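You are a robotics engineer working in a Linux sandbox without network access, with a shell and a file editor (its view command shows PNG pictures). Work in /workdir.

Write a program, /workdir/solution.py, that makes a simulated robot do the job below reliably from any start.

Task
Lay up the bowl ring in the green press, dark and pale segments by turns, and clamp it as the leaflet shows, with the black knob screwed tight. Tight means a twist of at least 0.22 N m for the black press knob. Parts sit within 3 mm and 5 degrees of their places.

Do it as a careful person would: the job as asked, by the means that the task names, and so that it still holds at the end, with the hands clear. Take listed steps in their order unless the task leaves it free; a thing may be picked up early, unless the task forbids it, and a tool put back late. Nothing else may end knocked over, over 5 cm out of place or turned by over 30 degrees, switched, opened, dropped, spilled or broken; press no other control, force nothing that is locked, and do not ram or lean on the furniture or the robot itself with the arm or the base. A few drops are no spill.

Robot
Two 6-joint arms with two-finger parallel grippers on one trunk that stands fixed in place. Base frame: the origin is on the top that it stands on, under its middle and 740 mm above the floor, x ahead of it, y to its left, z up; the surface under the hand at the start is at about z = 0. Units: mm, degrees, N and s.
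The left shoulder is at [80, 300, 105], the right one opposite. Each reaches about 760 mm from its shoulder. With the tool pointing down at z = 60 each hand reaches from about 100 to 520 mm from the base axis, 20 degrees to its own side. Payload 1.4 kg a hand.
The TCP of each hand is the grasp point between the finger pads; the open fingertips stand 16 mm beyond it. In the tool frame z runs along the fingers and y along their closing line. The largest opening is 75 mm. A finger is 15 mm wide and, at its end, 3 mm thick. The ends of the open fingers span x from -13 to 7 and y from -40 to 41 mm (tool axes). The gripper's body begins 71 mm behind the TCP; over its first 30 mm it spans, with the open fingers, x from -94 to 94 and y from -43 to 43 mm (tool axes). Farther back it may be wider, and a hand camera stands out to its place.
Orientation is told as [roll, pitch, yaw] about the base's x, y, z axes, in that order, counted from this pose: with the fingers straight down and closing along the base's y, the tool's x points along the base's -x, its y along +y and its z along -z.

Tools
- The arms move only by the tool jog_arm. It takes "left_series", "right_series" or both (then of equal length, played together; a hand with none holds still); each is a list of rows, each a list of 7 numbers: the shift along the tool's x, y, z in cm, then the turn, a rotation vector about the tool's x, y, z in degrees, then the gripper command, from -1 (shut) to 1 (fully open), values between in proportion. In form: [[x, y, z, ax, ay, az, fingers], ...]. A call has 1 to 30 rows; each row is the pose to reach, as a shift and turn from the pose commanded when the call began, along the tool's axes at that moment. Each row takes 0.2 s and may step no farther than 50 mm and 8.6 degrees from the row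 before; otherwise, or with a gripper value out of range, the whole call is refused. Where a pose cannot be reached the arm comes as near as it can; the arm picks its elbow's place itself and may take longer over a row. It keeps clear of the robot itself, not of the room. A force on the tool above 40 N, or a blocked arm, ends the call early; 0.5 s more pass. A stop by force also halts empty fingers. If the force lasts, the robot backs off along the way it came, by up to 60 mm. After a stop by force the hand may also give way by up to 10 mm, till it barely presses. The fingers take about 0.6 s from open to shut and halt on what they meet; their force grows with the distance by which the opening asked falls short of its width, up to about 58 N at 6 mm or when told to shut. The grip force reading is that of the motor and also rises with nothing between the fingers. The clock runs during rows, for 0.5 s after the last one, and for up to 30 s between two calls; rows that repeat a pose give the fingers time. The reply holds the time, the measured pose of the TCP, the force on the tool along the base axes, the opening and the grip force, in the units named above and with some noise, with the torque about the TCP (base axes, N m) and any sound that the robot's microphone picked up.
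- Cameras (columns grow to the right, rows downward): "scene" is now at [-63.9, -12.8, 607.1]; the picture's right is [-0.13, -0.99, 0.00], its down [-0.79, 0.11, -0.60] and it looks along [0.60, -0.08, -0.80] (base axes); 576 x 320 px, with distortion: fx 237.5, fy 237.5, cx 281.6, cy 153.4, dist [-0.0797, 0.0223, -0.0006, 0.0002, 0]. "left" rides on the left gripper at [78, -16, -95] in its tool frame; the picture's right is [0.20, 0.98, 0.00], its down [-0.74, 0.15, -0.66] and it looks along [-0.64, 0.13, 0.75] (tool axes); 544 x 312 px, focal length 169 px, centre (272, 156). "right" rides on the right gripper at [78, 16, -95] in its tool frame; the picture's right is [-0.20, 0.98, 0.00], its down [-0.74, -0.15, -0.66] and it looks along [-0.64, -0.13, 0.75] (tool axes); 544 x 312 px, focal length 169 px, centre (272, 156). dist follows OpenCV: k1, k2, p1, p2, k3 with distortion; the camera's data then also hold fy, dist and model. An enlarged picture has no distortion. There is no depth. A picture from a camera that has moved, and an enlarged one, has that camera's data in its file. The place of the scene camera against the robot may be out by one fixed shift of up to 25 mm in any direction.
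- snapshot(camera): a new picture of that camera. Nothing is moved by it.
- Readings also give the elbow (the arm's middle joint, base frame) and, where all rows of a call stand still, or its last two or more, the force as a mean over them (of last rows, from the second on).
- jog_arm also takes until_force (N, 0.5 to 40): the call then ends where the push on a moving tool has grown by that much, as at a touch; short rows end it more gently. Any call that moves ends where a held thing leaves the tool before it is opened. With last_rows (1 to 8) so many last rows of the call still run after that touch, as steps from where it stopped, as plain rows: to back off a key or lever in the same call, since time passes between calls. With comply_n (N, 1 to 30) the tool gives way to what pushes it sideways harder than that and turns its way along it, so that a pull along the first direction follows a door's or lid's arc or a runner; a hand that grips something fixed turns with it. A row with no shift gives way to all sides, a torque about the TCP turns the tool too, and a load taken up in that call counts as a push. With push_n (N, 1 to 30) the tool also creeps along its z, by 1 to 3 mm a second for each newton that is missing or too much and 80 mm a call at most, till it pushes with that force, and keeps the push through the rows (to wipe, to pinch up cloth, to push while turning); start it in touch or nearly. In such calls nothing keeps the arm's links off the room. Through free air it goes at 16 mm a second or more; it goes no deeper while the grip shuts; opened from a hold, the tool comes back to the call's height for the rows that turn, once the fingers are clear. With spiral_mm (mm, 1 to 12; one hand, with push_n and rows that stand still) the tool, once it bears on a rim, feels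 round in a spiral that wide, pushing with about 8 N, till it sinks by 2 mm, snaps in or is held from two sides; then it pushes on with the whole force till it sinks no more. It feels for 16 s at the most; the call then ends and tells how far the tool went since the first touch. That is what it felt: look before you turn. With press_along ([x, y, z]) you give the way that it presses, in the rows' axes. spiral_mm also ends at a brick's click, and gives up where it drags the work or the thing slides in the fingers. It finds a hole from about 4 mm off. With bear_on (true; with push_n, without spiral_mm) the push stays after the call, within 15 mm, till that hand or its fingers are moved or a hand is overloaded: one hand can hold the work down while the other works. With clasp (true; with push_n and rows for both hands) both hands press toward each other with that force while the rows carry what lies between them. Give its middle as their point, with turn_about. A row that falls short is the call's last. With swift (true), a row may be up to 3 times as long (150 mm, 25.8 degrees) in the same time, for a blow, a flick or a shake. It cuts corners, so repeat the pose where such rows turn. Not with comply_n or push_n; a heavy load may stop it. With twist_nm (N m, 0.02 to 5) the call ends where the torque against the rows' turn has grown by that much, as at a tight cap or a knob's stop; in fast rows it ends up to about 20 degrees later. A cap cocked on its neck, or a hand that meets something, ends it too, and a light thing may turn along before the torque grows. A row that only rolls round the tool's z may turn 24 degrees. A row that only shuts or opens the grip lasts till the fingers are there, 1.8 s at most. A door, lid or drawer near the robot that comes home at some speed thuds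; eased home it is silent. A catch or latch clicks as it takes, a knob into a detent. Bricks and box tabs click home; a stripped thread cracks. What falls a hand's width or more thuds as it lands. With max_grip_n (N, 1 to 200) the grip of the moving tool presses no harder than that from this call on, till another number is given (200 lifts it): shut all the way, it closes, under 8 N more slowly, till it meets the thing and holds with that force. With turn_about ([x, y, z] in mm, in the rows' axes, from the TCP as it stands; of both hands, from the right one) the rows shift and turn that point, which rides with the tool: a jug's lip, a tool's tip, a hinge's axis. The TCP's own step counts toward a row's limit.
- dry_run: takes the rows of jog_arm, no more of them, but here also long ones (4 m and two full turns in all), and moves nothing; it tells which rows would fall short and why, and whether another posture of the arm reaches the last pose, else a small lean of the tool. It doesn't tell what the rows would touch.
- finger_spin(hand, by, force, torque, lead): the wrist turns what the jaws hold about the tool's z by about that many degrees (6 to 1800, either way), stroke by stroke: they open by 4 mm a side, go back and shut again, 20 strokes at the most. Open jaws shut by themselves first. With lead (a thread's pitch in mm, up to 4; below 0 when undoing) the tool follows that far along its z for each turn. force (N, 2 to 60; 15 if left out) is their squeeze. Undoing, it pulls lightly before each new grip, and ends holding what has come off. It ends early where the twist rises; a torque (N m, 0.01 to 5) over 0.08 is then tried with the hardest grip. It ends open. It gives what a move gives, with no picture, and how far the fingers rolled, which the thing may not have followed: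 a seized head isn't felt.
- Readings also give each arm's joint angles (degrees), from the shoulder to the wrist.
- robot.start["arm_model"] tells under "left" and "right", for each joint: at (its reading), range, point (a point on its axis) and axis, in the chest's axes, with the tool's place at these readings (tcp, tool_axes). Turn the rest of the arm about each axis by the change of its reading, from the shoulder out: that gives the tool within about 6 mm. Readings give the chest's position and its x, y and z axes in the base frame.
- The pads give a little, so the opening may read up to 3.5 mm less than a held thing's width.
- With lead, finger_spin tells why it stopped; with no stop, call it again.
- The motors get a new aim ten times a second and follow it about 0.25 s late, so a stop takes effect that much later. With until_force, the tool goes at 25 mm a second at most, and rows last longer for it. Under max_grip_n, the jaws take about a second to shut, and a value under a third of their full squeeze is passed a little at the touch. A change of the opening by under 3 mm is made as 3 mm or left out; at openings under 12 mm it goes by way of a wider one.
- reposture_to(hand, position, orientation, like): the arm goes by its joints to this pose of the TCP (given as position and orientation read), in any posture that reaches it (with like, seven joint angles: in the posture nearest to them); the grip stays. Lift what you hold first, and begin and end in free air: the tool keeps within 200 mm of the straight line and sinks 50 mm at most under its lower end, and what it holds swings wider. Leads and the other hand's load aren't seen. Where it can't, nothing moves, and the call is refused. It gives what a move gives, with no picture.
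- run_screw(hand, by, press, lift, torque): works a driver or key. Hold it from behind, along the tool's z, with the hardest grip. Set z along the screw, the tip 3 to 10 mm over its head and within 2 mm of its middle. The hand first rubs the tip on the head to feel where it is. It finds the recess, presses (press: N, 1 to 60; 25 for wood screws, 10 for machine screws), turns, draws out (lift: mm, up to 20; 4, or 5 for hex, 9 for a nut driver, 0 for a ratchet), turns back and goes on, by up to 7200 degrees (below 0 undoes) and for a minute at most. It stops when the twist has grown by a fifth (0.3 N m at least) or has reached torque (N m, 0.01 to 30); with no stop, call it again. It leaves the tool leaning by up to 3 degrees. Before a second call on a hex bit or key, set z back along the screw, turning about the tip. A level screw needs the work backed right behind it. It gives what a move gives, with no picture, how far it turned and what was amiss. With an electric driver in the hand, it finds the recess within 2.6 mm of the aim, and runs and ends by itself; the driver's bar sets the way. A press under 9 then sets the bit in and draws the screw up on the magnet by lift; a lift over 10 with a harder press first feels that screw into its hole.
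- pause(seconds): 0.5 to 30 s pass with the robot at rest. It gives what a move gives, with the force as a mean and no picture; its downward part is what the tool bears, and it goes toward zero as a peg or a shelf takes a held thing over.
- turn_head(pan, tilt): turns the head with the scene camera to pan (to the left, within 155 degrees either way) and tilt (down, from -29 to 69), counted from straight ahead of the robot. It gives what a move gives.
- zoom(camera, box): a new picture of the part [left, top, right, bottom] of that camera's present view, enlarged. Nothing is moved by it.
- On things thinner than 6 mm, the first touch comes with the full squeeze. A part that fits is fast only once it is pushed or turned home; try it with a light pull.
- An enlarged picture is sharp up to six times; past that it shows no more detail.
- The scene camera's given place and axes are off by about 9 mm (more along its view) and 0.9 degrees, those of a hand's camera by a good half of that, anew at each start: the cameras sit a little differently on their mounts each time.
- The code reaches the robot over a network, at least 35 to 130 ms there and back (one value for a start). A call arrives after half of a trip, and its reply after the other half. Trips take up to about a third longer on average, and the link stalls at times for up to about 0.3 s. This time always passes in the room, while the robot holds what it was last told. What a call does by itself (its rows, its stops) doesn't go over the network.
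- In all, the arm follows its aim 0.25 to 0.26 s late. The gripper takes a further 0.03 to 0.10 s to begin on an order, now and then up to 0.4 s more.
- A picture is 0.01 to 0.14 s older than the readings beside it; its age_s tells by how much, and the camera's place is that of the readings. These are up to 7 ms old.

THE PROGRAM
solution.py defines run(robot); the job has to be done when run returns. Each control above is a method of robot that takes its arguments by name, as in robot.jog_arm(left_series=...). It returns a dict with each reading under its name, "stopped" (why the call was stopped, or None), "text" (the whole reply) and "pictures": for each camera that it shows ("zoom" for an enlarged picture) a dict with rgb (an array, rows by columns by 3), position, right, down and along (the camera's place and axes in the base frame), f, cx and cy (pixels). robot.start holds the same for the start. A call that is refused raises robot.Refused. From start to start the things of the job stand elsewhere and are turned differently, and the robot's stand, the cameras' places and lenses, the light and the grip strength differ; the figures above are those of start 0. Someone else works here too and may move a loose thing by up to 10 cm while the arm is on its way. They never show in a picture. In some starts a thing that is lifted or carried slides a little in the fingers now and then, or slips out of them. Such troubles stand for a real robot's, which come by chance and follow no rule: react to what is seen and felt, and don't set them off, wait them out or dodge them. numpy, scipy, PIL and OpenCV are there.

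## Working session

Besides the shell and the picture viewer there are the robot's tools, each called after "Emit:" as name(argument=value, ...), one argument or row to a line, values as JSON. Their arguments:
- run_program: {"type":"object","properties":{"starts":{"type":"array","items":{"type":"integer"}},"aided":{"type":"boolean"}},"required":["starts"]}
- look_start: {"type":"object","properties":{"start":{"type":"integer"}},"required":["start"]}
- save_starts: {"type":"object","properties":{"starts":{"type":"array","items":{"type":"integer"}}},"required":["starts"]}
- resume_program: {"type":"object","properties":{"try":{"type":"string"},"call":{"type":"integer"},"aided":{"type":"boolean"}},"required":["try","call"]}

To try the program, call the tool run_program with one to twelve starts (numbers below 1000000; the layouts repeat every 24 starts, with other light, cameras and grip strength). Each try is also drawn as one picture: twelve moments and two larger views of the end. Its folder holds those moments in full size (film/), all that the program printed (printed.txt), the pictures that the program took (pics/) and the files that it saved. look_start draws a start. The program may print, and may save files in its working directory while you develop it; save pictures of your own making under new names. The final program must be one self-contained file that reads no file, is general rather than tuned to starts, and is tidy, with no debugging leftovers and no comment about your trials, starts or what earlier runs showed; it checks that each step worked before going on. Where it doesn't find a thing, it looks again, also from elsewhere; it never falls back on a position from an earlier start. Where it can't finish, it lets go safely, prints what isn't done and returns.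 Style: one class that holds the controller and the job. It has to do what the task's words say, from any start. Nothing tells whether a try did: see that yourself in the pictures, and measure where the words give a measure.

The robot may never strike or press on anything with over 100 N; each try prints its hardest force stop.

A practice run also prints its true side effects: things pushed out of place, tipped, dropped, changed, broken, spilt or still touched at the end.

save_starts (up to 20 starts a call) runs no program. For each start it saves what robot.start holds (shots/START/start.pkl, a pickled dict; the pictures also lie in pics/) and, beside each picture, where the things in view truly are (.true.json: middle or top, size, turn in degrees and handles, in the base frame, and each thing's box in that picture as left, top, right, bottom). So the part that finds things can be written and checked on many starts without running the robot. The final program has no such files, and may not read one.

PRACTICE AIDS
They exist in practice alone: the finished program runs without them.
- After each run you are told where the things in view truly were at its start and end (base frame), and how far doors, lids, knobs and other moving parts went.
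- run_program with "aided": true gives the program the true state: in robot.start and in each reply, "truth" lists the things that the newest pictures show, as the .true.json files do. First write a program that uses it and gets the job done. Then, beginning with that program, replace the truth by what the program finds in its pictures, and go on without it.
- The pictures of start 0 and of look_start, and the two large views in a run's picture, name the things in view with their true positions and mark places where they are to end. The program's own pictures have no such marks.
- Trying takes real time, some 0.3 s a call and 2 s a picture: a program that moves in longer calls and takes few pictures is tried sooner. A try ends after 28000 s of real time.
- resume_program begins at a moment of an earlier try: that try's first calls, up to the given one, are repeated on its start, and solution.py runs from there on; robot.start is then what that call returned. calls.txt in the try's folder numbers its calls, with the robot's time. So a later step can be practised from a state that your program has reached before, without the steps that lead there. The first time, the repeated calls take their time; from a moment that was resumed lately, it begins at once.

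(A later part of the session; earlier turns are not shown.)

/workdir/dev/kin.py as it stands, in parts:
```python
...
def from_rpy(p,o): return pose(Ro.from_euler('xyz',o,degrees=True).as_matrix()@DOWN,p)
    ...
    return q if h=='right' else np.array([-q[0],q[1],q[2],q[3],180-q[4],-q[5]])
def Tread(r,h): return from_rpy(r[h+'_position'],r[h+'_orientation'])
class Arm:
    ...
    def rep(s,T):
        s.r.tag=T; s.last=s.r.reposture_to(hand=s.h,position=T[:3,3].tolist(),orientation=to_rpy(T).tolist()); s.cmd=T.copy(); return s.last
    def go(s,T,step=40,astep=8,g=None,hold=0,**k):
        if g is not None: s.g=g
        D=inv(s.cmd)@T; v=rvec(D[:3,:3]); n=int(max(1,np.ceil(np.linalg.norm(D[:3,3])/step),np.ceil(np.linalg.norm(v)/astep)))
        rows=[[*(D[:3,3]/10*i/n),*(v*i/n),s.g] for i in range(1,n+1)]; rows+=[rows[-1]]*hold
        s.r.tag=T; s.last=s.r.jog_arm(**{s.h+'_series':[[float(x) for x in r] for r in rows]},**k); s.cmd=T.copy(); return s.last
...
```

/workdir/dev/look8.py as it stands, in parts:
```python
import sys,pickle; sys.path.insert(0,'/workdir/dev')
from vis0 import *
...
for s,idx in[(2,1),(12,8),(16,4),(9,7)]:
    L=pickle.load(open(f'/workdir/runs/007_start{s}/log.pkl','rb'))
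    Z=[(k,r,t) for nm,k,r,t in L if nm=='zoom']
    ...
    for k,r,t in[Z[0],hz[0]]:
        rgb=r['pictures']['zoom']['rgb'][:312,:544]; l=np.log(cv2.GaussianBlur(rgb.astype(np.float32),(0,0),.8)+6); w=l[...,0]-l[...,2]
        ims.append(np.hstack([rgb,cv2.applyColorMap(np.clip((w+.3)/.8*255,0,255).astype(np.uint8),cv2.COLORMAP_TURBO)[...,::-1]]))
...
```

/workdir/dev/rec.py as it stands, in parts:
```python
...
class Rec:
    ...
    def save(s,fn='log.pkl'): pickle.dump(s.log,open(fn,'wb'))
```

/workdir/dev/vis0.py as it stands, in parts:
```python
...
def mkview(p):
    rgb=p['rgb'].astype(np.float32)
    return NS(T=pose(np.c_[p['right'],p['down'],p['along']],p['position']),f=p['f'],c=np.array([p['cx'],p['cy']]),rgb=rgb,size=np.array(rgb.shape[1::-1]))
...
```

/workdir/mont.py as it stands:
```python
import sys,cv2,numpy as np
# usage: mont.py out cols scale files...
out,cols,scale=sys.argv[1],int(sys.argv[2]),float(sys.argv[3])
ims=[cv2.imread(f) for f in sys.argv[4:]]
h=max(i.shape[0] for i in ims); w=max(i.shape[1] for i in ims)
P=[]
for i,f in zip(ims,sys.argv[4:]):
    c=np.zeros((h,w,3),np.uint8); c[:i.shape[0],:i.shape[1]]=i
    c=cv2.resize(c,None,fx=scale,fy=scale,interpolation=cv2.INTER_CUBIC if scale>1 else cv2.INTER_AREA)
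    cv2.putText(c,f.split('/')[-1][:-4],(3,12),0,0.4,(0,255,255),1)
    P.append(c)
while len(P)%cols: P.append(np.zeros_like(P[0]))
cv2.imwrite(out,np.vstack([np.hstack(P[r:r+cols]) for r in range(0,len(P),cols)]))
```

View /workdir/tmp/m.png

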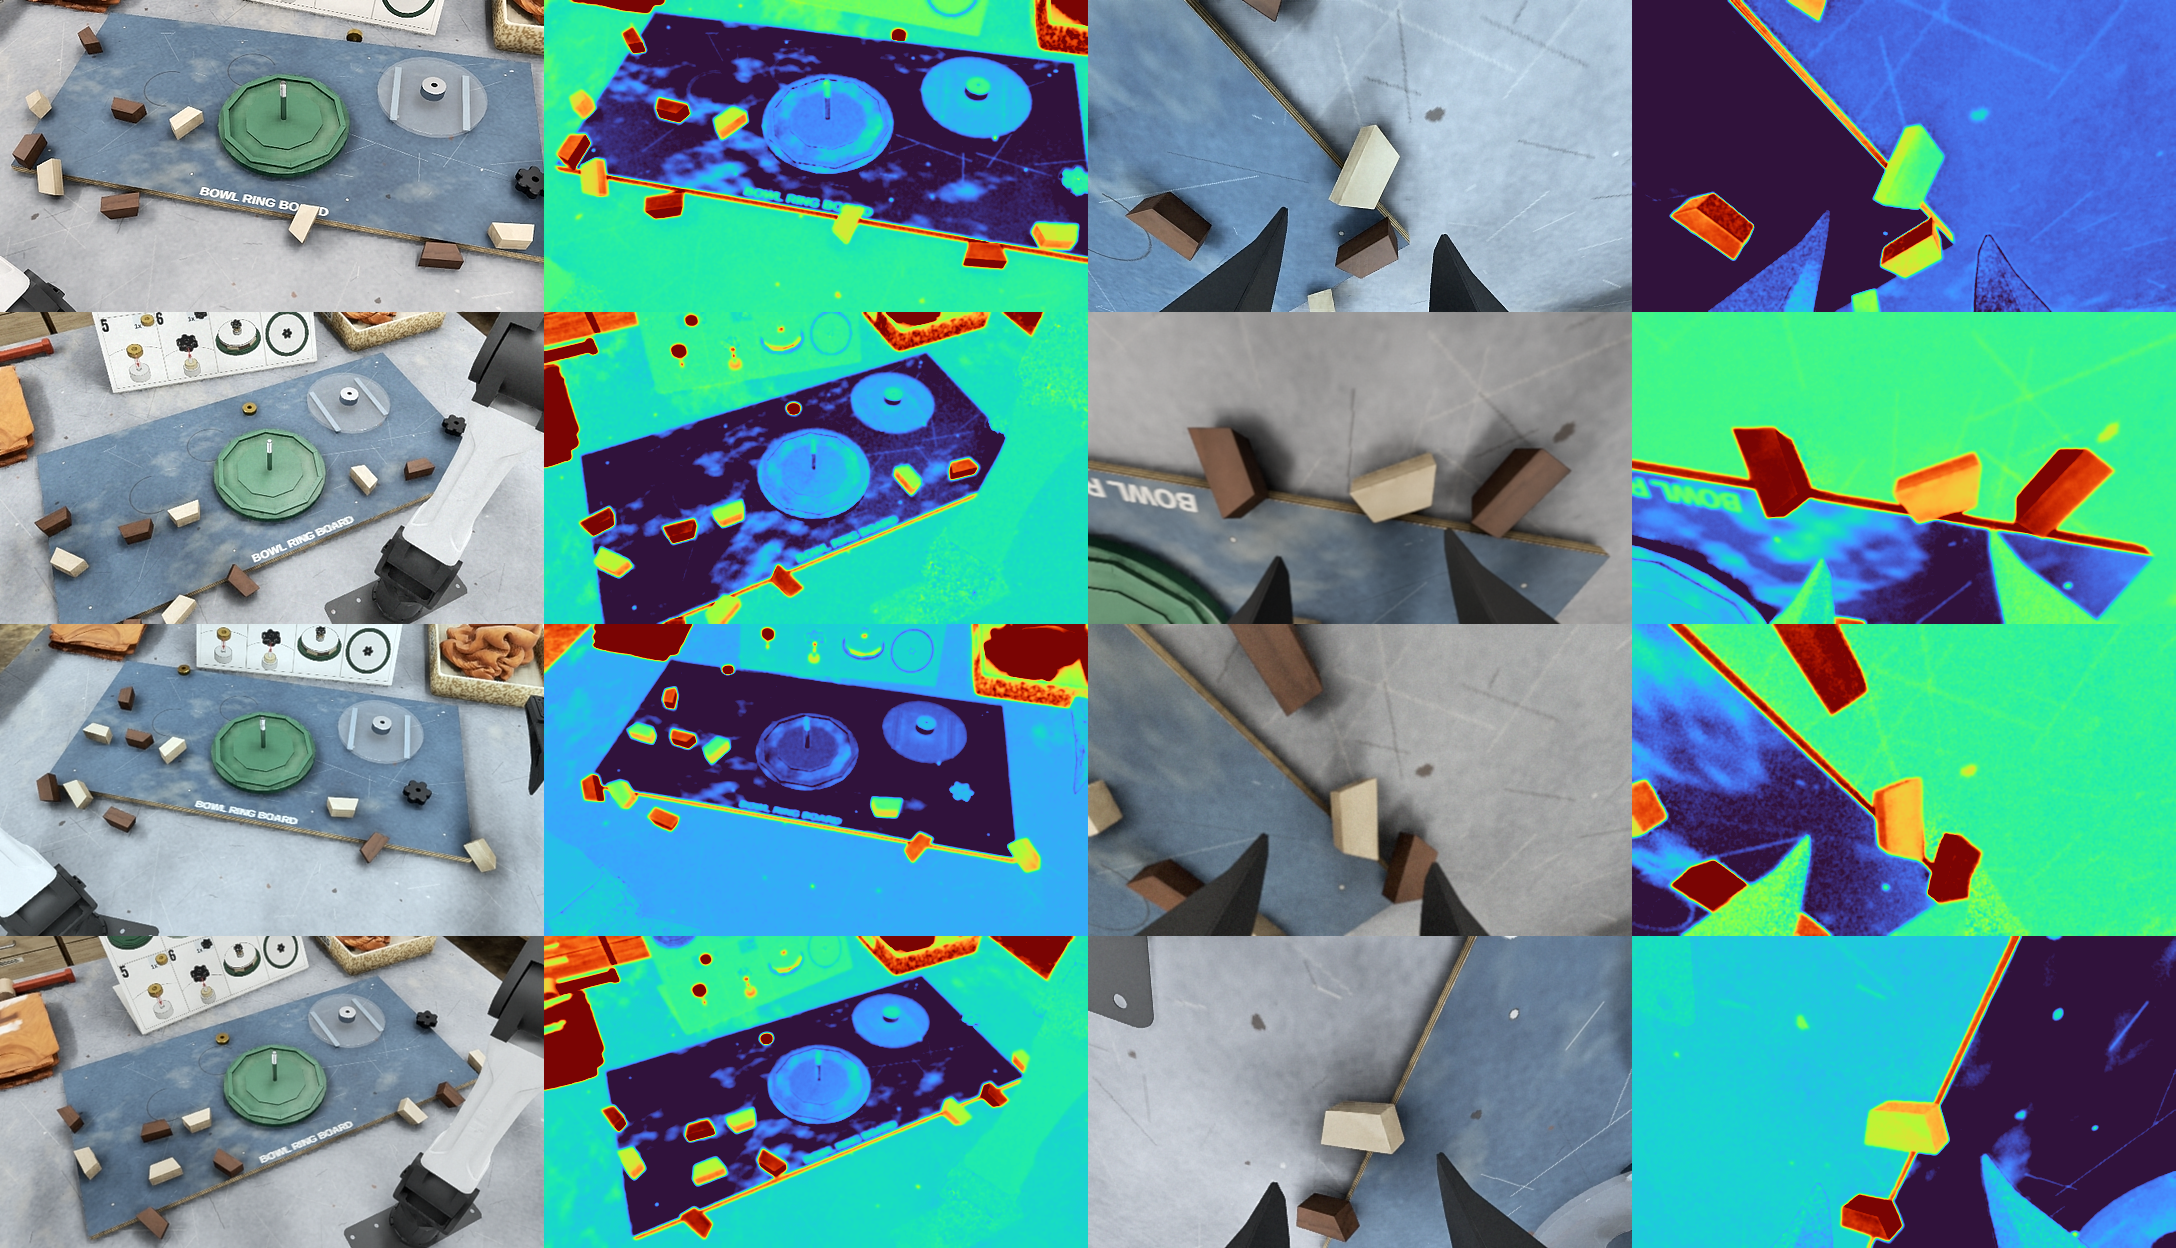

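```bash
cd /workdir; cat > dev/stat1.py <<'E'
import sys,pickle; sys.path.insert(0,'/workdir/dev')
from vis0 import *
np.set_printoptions(precision=2,suppress=True,linewidth=200,sign=' ',floatmode='fixed')
H={k:np.zeros((300,300)) for k in['walnut','maple','brass','black','other']}; Lm={k:[] for k in H}
for s in[2,8,10,22,9,12,13,16]:
    L=pickle.load(open(f'/workdir/runs/007_start{s}/log.pkl','rb')); wb={}
    for nm,k,r,t in L:
        if nm!='zoom': continue
        rgb=cv2.GaussianBlur(r['pictures']['zoom']['rgb'].astype(np.float32),(0,0),.8); l=np.log(rgb+6); rr=l[...,0]-l[...,1]; bb=l[...,1]-l[...,2]; lum=rgb.mean(2)
        m=(lum>130)&(abs(rr)<.1)&(abs(bb)<.1)
        if m.mean()>.25: wb.setdefault(k['camera'],[]).append([np.median(rr[m]),np.median(bb[m]),np.median(lum[m])])
    print(s,{c:(np.median(w,0),np.std(w,0)) for c,w in wb.items()})
    for nm,k,r,t in L:
        if nm!='zoom' or k['camera'] not in wb: continue
        rgb=cv2.GaussianBlur(r['pictures']['zoom']['rgb'].astype(np.float32),(0,0),.8); l=np.log(rgb+6); w=np.median(wb[k['camera']],0); rr=l[...,0]-l[...,1]-w[0]; bb=l[...,1]-l[...,2]-w[1]; lum=rgb.mean(2)
        v=mkview(r['pictures']['zoom']); lab=np.full(rr.shape,4)
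        for th in r['truth']:
            n=th['name'].split()[0]
            if n in H and 'box' in th:
                a,b,c,d=th['box']; lab[b:d,a:c]=list(H).index(n)
        for i,n in enumerate(H):
            m=lab==i; H[n]+=np.histogram2d(-bb[m],rr[m],300,[[-1.2,.3],[-.6,.9]])[0]
ims=[]
for n,h in H.items():
    im=cv2.applyColorMap((np.log1p(h)/np.log1p(h.max())*255).astype(np.uint8),cv2.COLORMAP_TURBO)
    for x in range(0,300,40): im[:,x]=90; im[x]=90
    im[:,120]=255; im[240]=255; cv2.putText(im,n,(3,14),0,.5,(255,255,255),1); ims.append(im)
cv2.imwrite('/workdir/tmp/m.png',np.hstack(ims))
E
python3 dev/stat1.py | sed 's/array//g'
```

```text
2 {'scene': (([ -0.00,  -0.01, 191.01], dtype=float32), ([ 0.00,  0.00,  5.58], dtype=float32)), 'left': (([ -0.09,  -0.03, 234.25], dtype=float32), ([ 0.02,  0.02,  8.93], dtype=float32)), 'right': (([ -0.05,  -0.02, 161.32], dtype=float32), ([  0.02,   0.02,  20.12], dtype=float32))}
8 {'scene': (([   0.02,    0.00,  192.67], dtype=float32), ([ 0.00,  0.00,  4.25], dtype=float32)), 'left': (([ -0.05,  -0.02, 163.03], dtype=float32), ([ 0.00,  0.00,  8.09], dtype=float32)), 'right': (([ -0.02,  -0.02, 170.30], dtype=float32), ([  0.02,   0.01,  15.56], dtype=float32))}
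10 {'scene': (([ -0.03,  -0.03, 188.90], dtype=float32), ([ 0.00,  0.00,  5.23], dtype=float32)), 'left': (([ -0.04,  -0.05, 190.35], dtype=float32), ([  0.01,   0.02,  12.80], dtype=float32)), 'right': (([ -0.01,  -0.02, 173.05], dtype=float32), ([  0.02,   0.01,  12.85], dtype=float32))}
22 {'scene': (([   0.03,    0.02,  173.38], dtype=float32), ([ 0.00,  0.00,  4.20], dtype=float32)), 'left': (([  0.04,  -0.00, 171.61], dtype=float32), ([ 0.01,  0.01,  8.51], dtype=float32)), 'right': (([ -0.04,  -0.04, 183.25], dtype=float32), ([  0.01,   0.01,  25.53], dtype=float32))}
9 {'scene': (([ -0.03,  -0.02, 184.22], dtype=float32), ([ 0.00,  0.01,  5.53], dtype=float32)), 'left': (([ -0.05,  -0.04, 173.75], dtype=float32), ([  0.00,   0.00,  11.47], dtype=float32)), 'right': (([ -0.03,  -0.04, 177.16], dtype=float32), ([  0.02,   0.02,  17.03], dtype=float32))}
12 {'scene': (([ -0.02,  -0.02, 202.00], dtype=float32), ([ 0.00,  0.01,  8.67], dtype=float32)), 'left': (([   0.01,    0.00,  176.52], dtype=float32), ([ 0.00,  0.00,  2.07], dtype=float32)), 'right': (([   0.01,    0.00,  161.13], dtype=float32), ([  0.01,   0.01,  18.21], dtype=float32))}
13 {'scene': (([ -0.01,  -0.02, 182.34], dtype=float32), ([ 0.00,  0.00,  7.10], dtype=float32)), 'left': (([ -0.01,  -0.03, 173.96], dtype=float32), ([ 0.00,  0.00,  5.31], dtype=float32)), 'right': (([ -0.01,  -0.02, 176.99], dtype=float32), ([  0.02,   0.01,  18.05], dtype=float32))}
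16 {'scene': (([ -0.07,  -0.04, 200.19], dtype=float32), ([ 0.00,  0.01,  6.06], dtype=float32)), 'left': (([   0.00,    0.01,  165.57], dtype=float32), ([  0.01,   0.02,  12.33], dtype=float32)), 'right': (([ -0.00,  -0.01, 166.83], dtype=float32), ([  0.02,   0.01,  15.76], dtype=float32))}/workdir/dev/stat1.py:25: RuntimeWarning: invalid value encountered in divide
  im=cv2.applyColorMap((np.log1p(h)/np.log1p(h.max())*255).astype(np.uint8),cv2.COLORMAP_TURBO)
/workdir/dev/stat1.py:25: RuntimeWarning: invalid value encountered in cast
  im=cv2.applyColorMap((np.log1p(h)/np.log1p(h.max())*255).astype(np.uint8),cv2.COLORMAP_TURBO)
```

View /workdir/tmp/m.png

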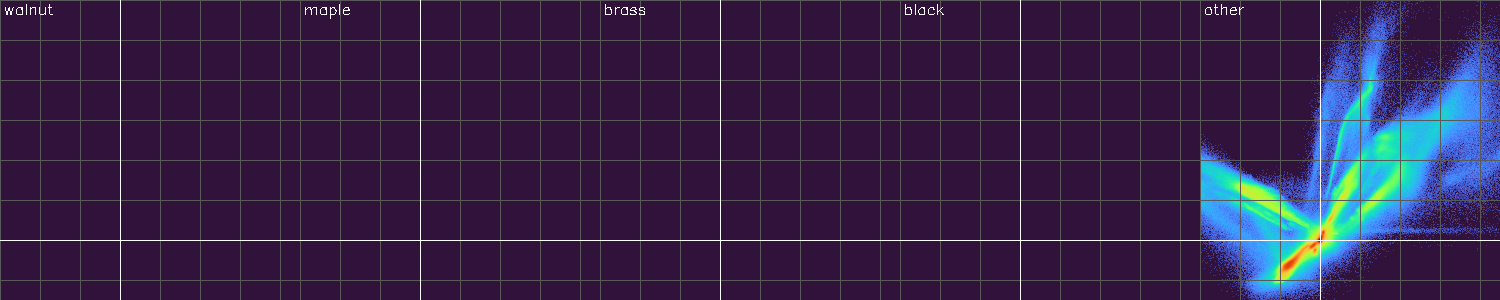

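```bash
cd /workdir
cat > solution.py <<'E'
import sys,pickle; sys.path.insert(0,'/workdir/dev')
from kin import *; from rec import Rec
def run(robot):
    R=Rec(robot)
    try:
        A=Arm(R,'right'); B=Arm(R,'left')
        A.rep(from_rpy([300,-60,110],[0,0,0])); B.rep(from_rpy([330,150,70],[0,-45,-90]))
        for yaw,g in[(0,-1),(0,1),(90,-.4),(45,-.4)]:
            A.go(from_rpy([300,-60,110],[0,0,yaw]),g=g); R.pause(seconds=1)
            r=R.snapshot(camera='left'); c=r['pictures']['left']
            for dz,w in[(50,130),(5,45)]:
                p=np.array([300,-60,110+dz])-c['position']; u=c['f']*np.array([p@c['right'],p@c['down']])/(p@c['along'])+[c['cx'],c['cy']]
                R.zoom(camera='left',box=[int(x) for x in[max(u[0]-w,0),max(u[1]-w*.57,0),min(u[0]+w,544),min(u[1]+w*.57,312)]])
            R.snapshot(camera='right'); R.zoom(camera='right',box=[172,90,372,205]); R.pause(seconds=.5)
    finally: R.save()
E
```

```text
(no output)
```

Emit:
run_program(
  starts=[4],
)

```text
start 4: the program ran to its end; ended at 21 s after 34 calls; force stops 0; side effects: none; picture: runs/008_start4/film.png
truly, at the start (base frame, mm): walnut segment middle [280.0, 80.0, 25.0], turned -90.0 degrees; maple segment middle [251.0, 18.0, 25.0], turned -2.0 degrees; walnut segment middle [280.0, -70.0, 25.0], turned -82.0 degrees; maple segment middle [395.0, 103.0, 25.0], turned -14.0 degrees; walnut segment middle [392.0, 5.0, 25.0], turned -149.0 degrees; maple segment middle [328.0, -46.0, 25.0], turned -104.0 degrees; walnut segment middle [509.0, 95.0, 25.0], turned 129.0 degrees; maple segment middle [275.0, -370.0, 25.0], turned -82.0 degrees; walnut segment middle [272.0, -471.0, 25.0], turned -63.0 degrees; maple segment middle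 [282.0, -542.0, 25.0], turned -129.0 degrees; clear press plate middle [460.0, -420.0, 33.0], turned -90.0 degrees; brass collar middle [551.0, -74.0, 19.0], turned -38.0 degrees; black press knob middle [392.0, -549.0, 25.0], turned -92.0 degrees; ring press middle [370.0, -220.0, 57.0], turned -90.0 degrees; bowl ring board middle [400.0, -220.0, 11.0], turned -90.0 degrees; truck chassis middle [410.0, 550.0, 149.0], turned 92.0 degrees
truly, at the end (base frame, mm): walnut segment middle [280.0, 80.0, 25.0], turned -90.0 degrees; maple segment middle [251.0, 18.0, 25.0], turned -2.0 degrees; walnut segment middle [280.0, -70.0, 25.0], turned -82.0 degrees; maple segment middle [395.0, 103.0, 25.0], turned -14.0 degrees; walnut segment middle [392.0, 5.0, 25.0], turned -149.0 degrees; maple segment middle [328.0, -46.0, 25.0], turned -104.0 degrees; walnut segment middle [509.0, 95.0, 25.0], turned 129.0 degrees; maple segment middle [275.0, -370.0, 25.0], turned -82.0 degrees; walnut segment middle [272.0, -471.0, 25.0], turned -63.0 degrees; maple segment middle [282.0, -542.0, 25.0], turned -129.0 degrees; clear press plate middle [460.0, -420.0, 33.0], turned -90.0 degrees; brass collar middle [551.0, -74.0, 19.0], turned -38.0 degrees; black press knob middle [392.0, -549.0, 25.0], turned -92.0 degrees; ring press middle [370.0, -220.0, 57.0], turned -90.0 degrees; bowl ring board middle [400.0, -220.0, 11.0], turned -90.0 degrees; folded orange t-shirt middle [693.0, 237.0, 10.0], turned 89.0 degrees
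```

```bash
cd /workdir; R=runs/008_start4/pics; ls $R/*.png | tr '\n' ' '; python3 mont.py tmp/m.png 3 1.1 $(ls $R/*zoom.png | sed -n '1p;2p;3p;7p;8p;9p') 
```

```text
runs/008_start4/pics/000_left.png runs/008_start4/pics/000_right.png runs/008_start4/pics/000_scene.png runs/008_start4/pics/006_left.png runs/008_start4/pics/007_zoom.png runs/008_start4/pics/008_zoom.png runs/008_start4/pics/009_right.png runs/008_start4/pics/010_zoom.png runs/008_start4/pics/014_left.png runs/008_start4/pics/015_zoom.png runs/008_start4/pics/016_zoom.png runs/008_start4/pics/017_right.png runs/008_start4/pics/018_zoom.png runs/008_start4/pics/023_left.png runs/008_start4/pics/024_zoom.png runs/008_start4/pics/025_zoom.png runs/008_start4/pics/026_right.png runs/008_start4/pics/027_zoom.png runs/008_start4/pics/032_left.png runs/008_start4/pics/033_zoom.png runs/008_start4/pics/034_zoom.png runs/008_start4/pics/035_right.png runs/008_start4/pics/036_zoom.png 
```

View /workdir/tmp/m.png

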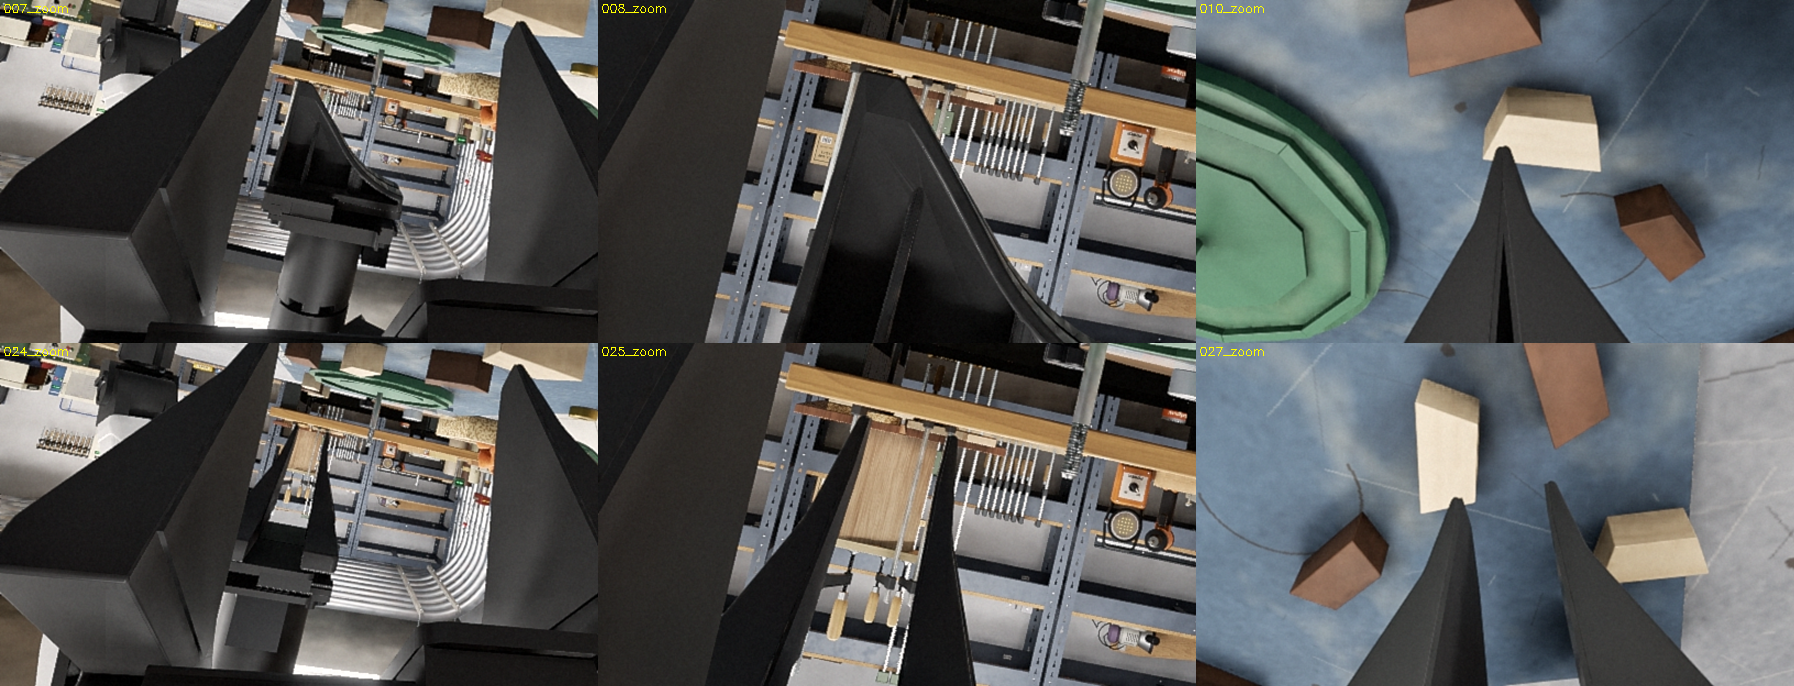

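```bash
cd /workdir; ls; ls dev; ls runs; wc -l dev/*.py
```

```text
dev
mont.py
pics
runs
shots
solution.py
start0
tmp
tools_view.py
__pycache__
an1.py
an2.py
an3.py
kin.py
look7.py
look8.py
pressgeo.py
pressgeo2.py
rec.py
stat1.py
vis0.py
003_start2
004_start0
005_start0
005_start8
006_start0
006_start8
007_start10
007_start12
007_start13
007_start16
007_start2
007_start22
007_start8
007_start9
008_start4
   17 dev/an1.py
   20 dev/an2.py
   12 dev/an3.py
   57 dev/kin.py
   10 dev/look7.py
   11 dev/look8.py
   52 dev/pressgeo.py
   17 dev/pressgeo2.py
   10 dev/rec.py
   28 dev/stat1.py
   55 dev/vis0.py
  289 total
```

```bash
cd /workdir; cat dev/kin.py; cat dev/rec.py; cat dev/vis0.py; cat dev/pressgeo.py
```

```text
import numpy as np
from scipy.spatial.transform import Rotation as Ro
DOWN=np.diag([-1.,1,-1]); UP=np.array([0,0,1.])
BASE={'left':np.array([60.,300,105.1]),'right':np.array([60.,-300,105.1])}
L1,L2,L3,BEND=264.0,252.25,74.0,13.76
WRIST=np.array([-44.,0,-166.3])
LIM=np.array([[-148,148],[-88,118],[2,175],[-88,88],[2,178],[-118,118.]])
def rot(v): return Ro.from_rotvec(np.radians(v)).as_matrix()
def rvec(R): return np.degrees(Ro.from_matrix(R).as_rotvec())
def pose(R,p):
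    T=np.eye(4); T[:3,:3]=R; T[:3,3]=p; return T
def inv(T): return pose(T[:3,:3].T,-T[:3,:3].T@T[:3,3])
def from_rpy(p,o): return pose(Ro.from_euler('xyz',o,degrees=True).as_matrix()@DOWN,p)
def to_rpy(T): return Ro.from_matrix(T[:3,:3]@DOWN).as_euler('xyz',degrees=True)
def fk(h,q):
    a,b,c,d,e,f=np.radians(q)
    rad=np.array([np.cos(a),np.sin(a),0]); n=np.array([-np.sin(a),np.cos(a),0])
    D=lambda t:np.sin(t)*rad+np.cos(t)*UP
    w=D(b+c+d); W=BASE[h]+20*rad+L1*D(b)+L2*D(b+c-np.radians(BEND))+L3*w
    z=np.cos(e)*n+np.sin(e)*w; x0=np.cross(n,w); x=np.cos(f)*x0+np.sin(f)*np.cross(z,x0)
    R=np.c_[x,np.cross(z,x),z]
    return pose(R,W-R@WRIST)
def ik(h,T):
    R=T[:3,:3]; W=T[:3,3]+R@WRIST-BASE[h]; a=np.arctan2(W[1],W[0])
    rad=np.array([np.cos(a),np.sin(a),0]); n=np.array([-np.sin(a),np.cos(a),0]); z=R[:,2]
    e=np.arccos(np.clip(z@n,-1,1)); p=np.arctan2(z@rad,z[2])%(2*np.pi); w=np.sin(p)*rad+np.cos(p)*UP
    x0=np.cross(n,w); f=np.arctan2(R[:,0]@np.cross(z,x0),R[:,0]@x0)
    J=W-L3*w; r=J@rad-20; hh=J[2]; cc=(r*r+hh*hh-L1*L1-L2*L2)/(2*L1*L2)
    if abs(cc)>1: return np.full(6,np.nan)
    c=np.arccos(cc); b=np.arctan2(r,hh)-np.arctan2(L2*np.sin(c),L1+L2*cc); c+=np.radians(BEND)
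    return np.degrees([a,b,c,p-b-c,e,f])
def qread(r,h):
    q=np.array(r[h+'_joint angles'])[[0,1,3,4,5,6]]
    return q if h=='right' else np.array([-q[0],q[1],q[2],q[3],180-q[4],-q[5]])
def Tread(r,h): return from_rpy(r[h+'_position'],r[h+'_orientation'])
class Arm:
    def __init__(s,robot,h): s.r=robot; s.h=h; s.cmd=None; s.g=1.0
    def rep(s,T):
        s.r.tag=T; s.last=s.r.reposture_to(hand=s.h,position=T[:3,3].tolist(),orientation=to_rpy(T).tolist()); s.cmd=T.copy(); return s.last
    def go(s,T,step=40,astep=8,g=None,hold=0,**k):
        if g is not None: s.g=g
        D=inv(s.cmd)@T; v=rvec(D[:3,:3]); n=int(max(1,np.ceil(np.linalg.norm(D[:3,3])/step),np.ceil(np.linalg.norm(v)/astep)))
        rows=[[*(D[:3,3]/10*i/n),*(v*i/n),s.g] for i in range(1,n+1)]; rows+=[rows[-1]]*hold
        s.r.tag=T; s.last=s.r.jog_arm(**{s.h+'_series':[[float(x) for x in r] for r in rows]},**k); s.cmd=T.copy(); return s.last
def qbest(r,h):
    q=qread(r,h); T=Tread(r,h); J=jac(h,q); F=fk(h,q); e=np.r_[T[:3,3]-F[:3,3],rvec(T[:3,:3]@F[:3,:3].T)]
    return q+np.linalg.solve(J.T@J+np.eye(6),J.T@e)
def jac(h,q):
    F=fk(h,q); J=[]
    for j in range(6):
        G=fk(h,q+np.eye(6)[j]*.01); J.append(np.r_[G[:3,3]-F[:3,3],rvec(G[:3,:3]@F[:3,:3].T)]*100)
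    return np.array(J).T
def play(A,qs,**k):
    Ts=[fk(A.h,q) for q in qs]; rows=[]
    for T in Ts:
        D=inv(A.cmd)@T; rows.append([float(x) for x in[*(D[:3,3]/10),*rvec(D[:3,:3]),A.g]])
    A.r.tag=np.array(qs); A.last=A.r.jog_arm(**{A.h+'_series':rows},**k); A.cmd=Ts[-1]; return qbest(A.last,A.h)
"""Recorder around the robot for development."""
import pickle, time
class Rec:
    def __init__(s, robot):
        s._r=robot; s.start=robot.start; s.Refused=robot.Refused; s.log=[('start',{},robot.start,None)]; s.tag=None
    def __getattr__(s,name):
        def f(**k):
            r=getattr(s._r,name)(**k); s.log.append((name,k,r,s.tag)); return r
        return f
    def save(s,fn='log.pkl'): pickle.dump(s.log,open(fn,'wb'))
import numpy as np, cv2
from types import SimpleNamespace as NS
from kin import *
def prism(poly,z0,z1,smooth=False,skip=()):
    poly=np.asarray(poly,float); n=len(poly); lo=np.c_[poly,np.full(n,z0)]; hi=np.c_[poly,np.full(n,z1)]
    t=np.roll(poly,-1,0)-poly; s=np.c_[t[:,1],-t[:,0],np.zeros(n)]/np.linalg.norm(t,axis=1)[:,None]
    N=np.vstack([s,[0,0,1],[0,0,-1]]); d=np.r_[(s*lo).sum(1),z1,-z0]
    E=[]
    for i in range(n):
        j=(i+1)%n
        if i not in skip: E+=[(hi[i],hi[j],i,n,0),(lo[i],lo[j],i,n+1,1)]
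        if not skip: E.append((lo[j],hi[j],i,j,3 if smooth else 2))
    A,B,f1,f2,kind=map(np.array,zip(*E))
    return NS(V=np.vstack([lo,hi]),N=N,d=d,A=A,B=B,f1=f1,f2=f2,kind=kind)
def ngon(r,n,ph=0):
    a=np.radians(ph+np.arange(n)*360/n); return r*np.c_[np.cos(a),np.sin(a)]
def mkview(p):
    rgb=p['rgb'].astype(np.float32)
    return NS(T=pose(np.c_[p['right'],p['down'],p['along']],p['position']),f=p['f'],c=np.array([p['cx'],p['cy']]),rgb=rgb,size=np.array(rgb.shape[1::-1]))
OFF=-0.5
def proj(v,P): return P[...,:2]/P[...,2:]*v.f+v.c+OFF
def tr(T,P): return P@T[:3,:3].T+T[:3,3]
def hidden(eye,P,part,shrink=0.15):
    a=part.N@eye-part.d+shrink; b=(P-eye)@part.N.T
    with np.errstate(all='ignore'): t=-a/b
    return np.where(b<0,t,0).max(1).clip(0)<np.where(b>0,t,1).min(1).clip(None,1)
def samples(v,M,parts,gap,use=None):
    """M: object->camera. returns object points, tangents, part idx, kind, outline flag, side sign"""
    eye=inv(M)[:3,3]; out=[]
    for k,p in enumerate(parts):
        if use is not None and k not in use: continue
        fr=p.N@eye>p.d; a,b=fr[p.f1],fr[p.f2]; ok=(a^b)|(a&b&(p.kind<3))
        for i in np.flatnonzero(ok):
            ends=tr(M,np.array([p.A[i],p.B[i]]))
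            if ends[:,2].min()<10: continue
            u=proj(v,ends); n=int(np.clip(np.linalg.norm(u[1]-u[0])/gap,1,25)); s=(np.arange(n)+.5)/n
            P=p.A[i]+s[:,None]*(p.B[i]-p.A[i]); out.append(np.c_[P,np.tile([*(p.B[i]-p.A[i]),k,p.kind[i],a[i]^b[i],a[i],i],(n,1))])
    S=np.vstack(out); keep=np.ones(len(S),bool)
    for k,p in enumerate(parts): keep&=~hidden(eye,S[:,:3],p)|(S[:,6]==k)
    u=proj(v,tr(M,S[:,:3])); keep&=((u>2)&(u<v.size-3)).all(1)
    return S[keep]
def geom(v,M,S):
    Pc=tr(M,S[:,:3]); u=proj(v,Pc); t=proj(v,Pc+1e-3*S[:,3:6]@M[:3,:3].T)-u; t/=np.linalg.norm(t,axis=1)[:,None]
    n=np.c_[-t[:,1],t[:,0]]; g=np.c_[n,-(n*Pc[:,:2]).sum(1)/Pc[:,2]]*v.f/Pc[:,2:]
    return Pc,u,t,n,g
def profile(img,u,t,n,d):
    acc=0
    for s in(-1.2,0,1.2):
        X=(u[:,None]+s*t[:,None]+d[None,:,None]*n[:,None]).astype(np.float32)
        acc=acc+cv2.remap(img,X[...,0],X[...,1],cv2.INTER_LINEAR,borderMode=cv2.BORDER_REPLICATE)
    return acc/3
def draw(v,M,S,sc=2,img=None,col=(255,0,255)):
    if img is None: img=cv2.resize(v.rgb.astype(np.uint8),None,fx=sc,fy=sc,interpolation=cv2.INTER_CUBIC)
    for x in (proj(v,tr(M,S[:,:3]))+.5)*sc-.5: cv2.circle(img,(int(round(x[0]*16)),int(round(x[1]*16))),12,col,-1,cv2.LINE_AA,4)
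    return img
import sys,pickle; sys.path.insert(0,'/workdir/dev')
from vis0 import *
np.set_printoptions(precision=2,suppress=True,linewidth=200)
def press(g):
    zb,zr,zi,ari,aro,aip,rs=g; c=np.cos(np.radians(18))
    I,O=ngon(ari/c,10),ngon(aro/c,10)
    return [prism(ngon(92,40),14,zb,True),prism(ngon(aip/c,10),zb,zi,skip=(99,)),prism(ngon(rs,24),zb,100,True)]+[prism([O[i],O[(i+1)%10],I[(i+1)%10],I[i]],zb,zr,skip=(1,3)) for i in range(10)]
def feats(v):
    r=cv2.GaussianBlur(v.rgb,(0,0),.7)+8; L=np.log(r)
    v.green=np.clip((L[...,1]-np.maximum(L[...,0]*.5+L[...,2]*.5,L[...,2]-.02))/.12,0,1).astype(np.float32); v.lum=L.mean(2); v.lin=v.rgb.mean(2)/120; v.gb=(v.rgb[...,1]-v.rgb[...,2])/120; v.black=r[...,1]-r[...,0]
def solve(M,Pc,g,score,d,sig,prior,c0):
    ctr=M[:3,3]; J=np.c_[g,np.cross(Pc-ctr,g)*np.pi/180]; x=np.zeros(6); Pm,x0=prior
    for s in sig:
        e=d[None]-(J@x)[:,None]; w=score*np.exp(-e*e/(2*s*s)); W=w.sum(1); m=(w*d).sum(1)/(W+1e-9); W=W/(W+c0)/max(s,1)**2
        x=np.linalg.solve(J.T@(J*W[:,None])+Pm,J.T@(W*m)+Pm@x0)
    return pose(rot(x[3:])@M[:3,:3],ctr+x[:3]),m-J@x,W,J,m
def fit(v,M0,parts,coarse=True):
    M=M0.copy(); Pm=np.diag([1/15**2]*3+[1/3**2]*3)
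    pr=lambda M:(Pm,np.r_[M0[:3,3]-M[:3,3],rvec(M0[:3,:3]@M[:3,:3].T)])
    if coarse:
      for rng in(50,15):
        S=samples(v,M,parts,6,use=[0]); S=S[S[:,8]>0]; Pc,u,t,n,g=geom(v,M,S); sg=np.sign(((u-proj(v,tr(M,np.array([0,0,19.]))))*n).sum(1))
        d=np.arange(-rng,rng+1.); p=profile(v.green,u,t,n,d); sc=np.clip(-sg[:,None]*np.gradient(p,axis=1),0,None)
        sc*=profile(v.lum,u+4*sg[:,None]*n,t,n,d)>np.log(70)
        M,*_=solve(M,Pc,g,sc,d,np.geomspace(rng/2,2,12),pr(M),.3)
    for rng in(8,4,4):
        S=samples(v,M,parts,5); S=S[(S[:,6]>0)|((S[:,7]==0)&(S[:,8]>0))]; Pc,u,t,n,g=geom(v,M,S)
        d=np.arange(-rng,rng+.1,.5); p=np.where(S[:,6:7]==0,profile(v.gb,u,t,n,d),profile(v.lin,u,t,n,d)); gr=np.gradient(p,axis=1)*2
        inward=np.c_[-S[:,4],S[:,3],0*S[:,0]]@M[:3,:3].T; sg=np.sign((g*inward).sum(1)); sg=np.where(S[:,7]==1,-sg,sg)
        sc=np.where((S[:,6]==2)[:,None],np.abs(gr),np.clip(sg[:,None]*gr,0,None)); sc=np.clip(sc-.01,0,None)**2; sc/=sc.max(1,keepdims=True)+.03**2
        sc*=(profile(v.lum,u,t,n,np.array([-5,0,5.])).max(1)>np.log(75))[:,None]
        M,res,W,J,m=solve(M,Pc,g,sc,d,np.geomspace(rng/2,.8,10),pr(M),.7)
    return M,S,res,W,J,g
if __name__=='__main__':
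  views=[]
  for run,h,C in [('005_start0','right',[370,-220,0]),('005_start8','left',[420,130,0])]:
    L=pickle.load(open(f'/workdir/runs/{run}/log.pkl','rb'))
    for i,(nm,k,r,T) in enumerate(L):
        if nm=='zoom': v=mkview(r['pictures']['zoom']); feats(v); v.h=h; v.P=pose(rot([0,0,-90]),C); v.M=inv(v.T)@v.P; v.read=L[i+1][2]; v.read.pop('pictures'); views.append(v)
  G=np.array([26,31,29,75.8,83,52,4.])
  for it in range(8):
    parts=press(G); H=np.zeros((7,7)); b=np.zeros(7); rms=[]
    for v in views:
        v.M,S,res,W,J,g=fit(v,v.M,parts,it<2); v.S=S
        go=g@v.M[:3,:3]; k=S[:,6]; kind=S[:,7]; nrm=np.c_[S[:,4],-S[:,3],0*k]; nrm/=np.linalg.norm(nrm,axis=1)[:,None]+1e-9; gn=(go*nrm).sum(1)
        r=np.hypot(S[:,0],S[:,1]); gr=(go[:,:2]*S[:,:2]).sum(1)/r; outer=(nrm[:,:2]*S[:,:2]).sum(1)>0
        Jg=np.c_[go[:,2]*((kind==1)|(k==0)),go[:,2]*((kind==0)&(k>2)),go[:,2]*((kind==0)&(k==1)),-gn*((k>2)&~outer),gn*((k>2)&outer),gn*(k==1),gr*(k==2)]
        K=Jg-J@np.linalg.solve(J.T@(J*W[:,None]),J.T@(Jg*W[:,None])); H+=K.T@(K*W[:,None]); b+=K.T@(W*res); rms.append(np.sqrt((W*res**2).sum()/W.sum()))
    H+=np.diag([1,1,1,1,1,1,1])*5; G+=np.linalg.solve(H,b)*1.5; print(G,np.mean(rms))
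  pickle.dump([(v.h,v.T,v.P@inv(v.M),v.read) for v in views],open('/workdir/tmp/cams.pkl','wb'))
  ims=[draw(v,v.M,v.S) for v in views[0:48:12]]
  cv2.imwrite('/workdir/tmp/m.png',np.vstack([np.hstack(ims[:2]),np.hstack(ims[2:])])[...,::-1])
```

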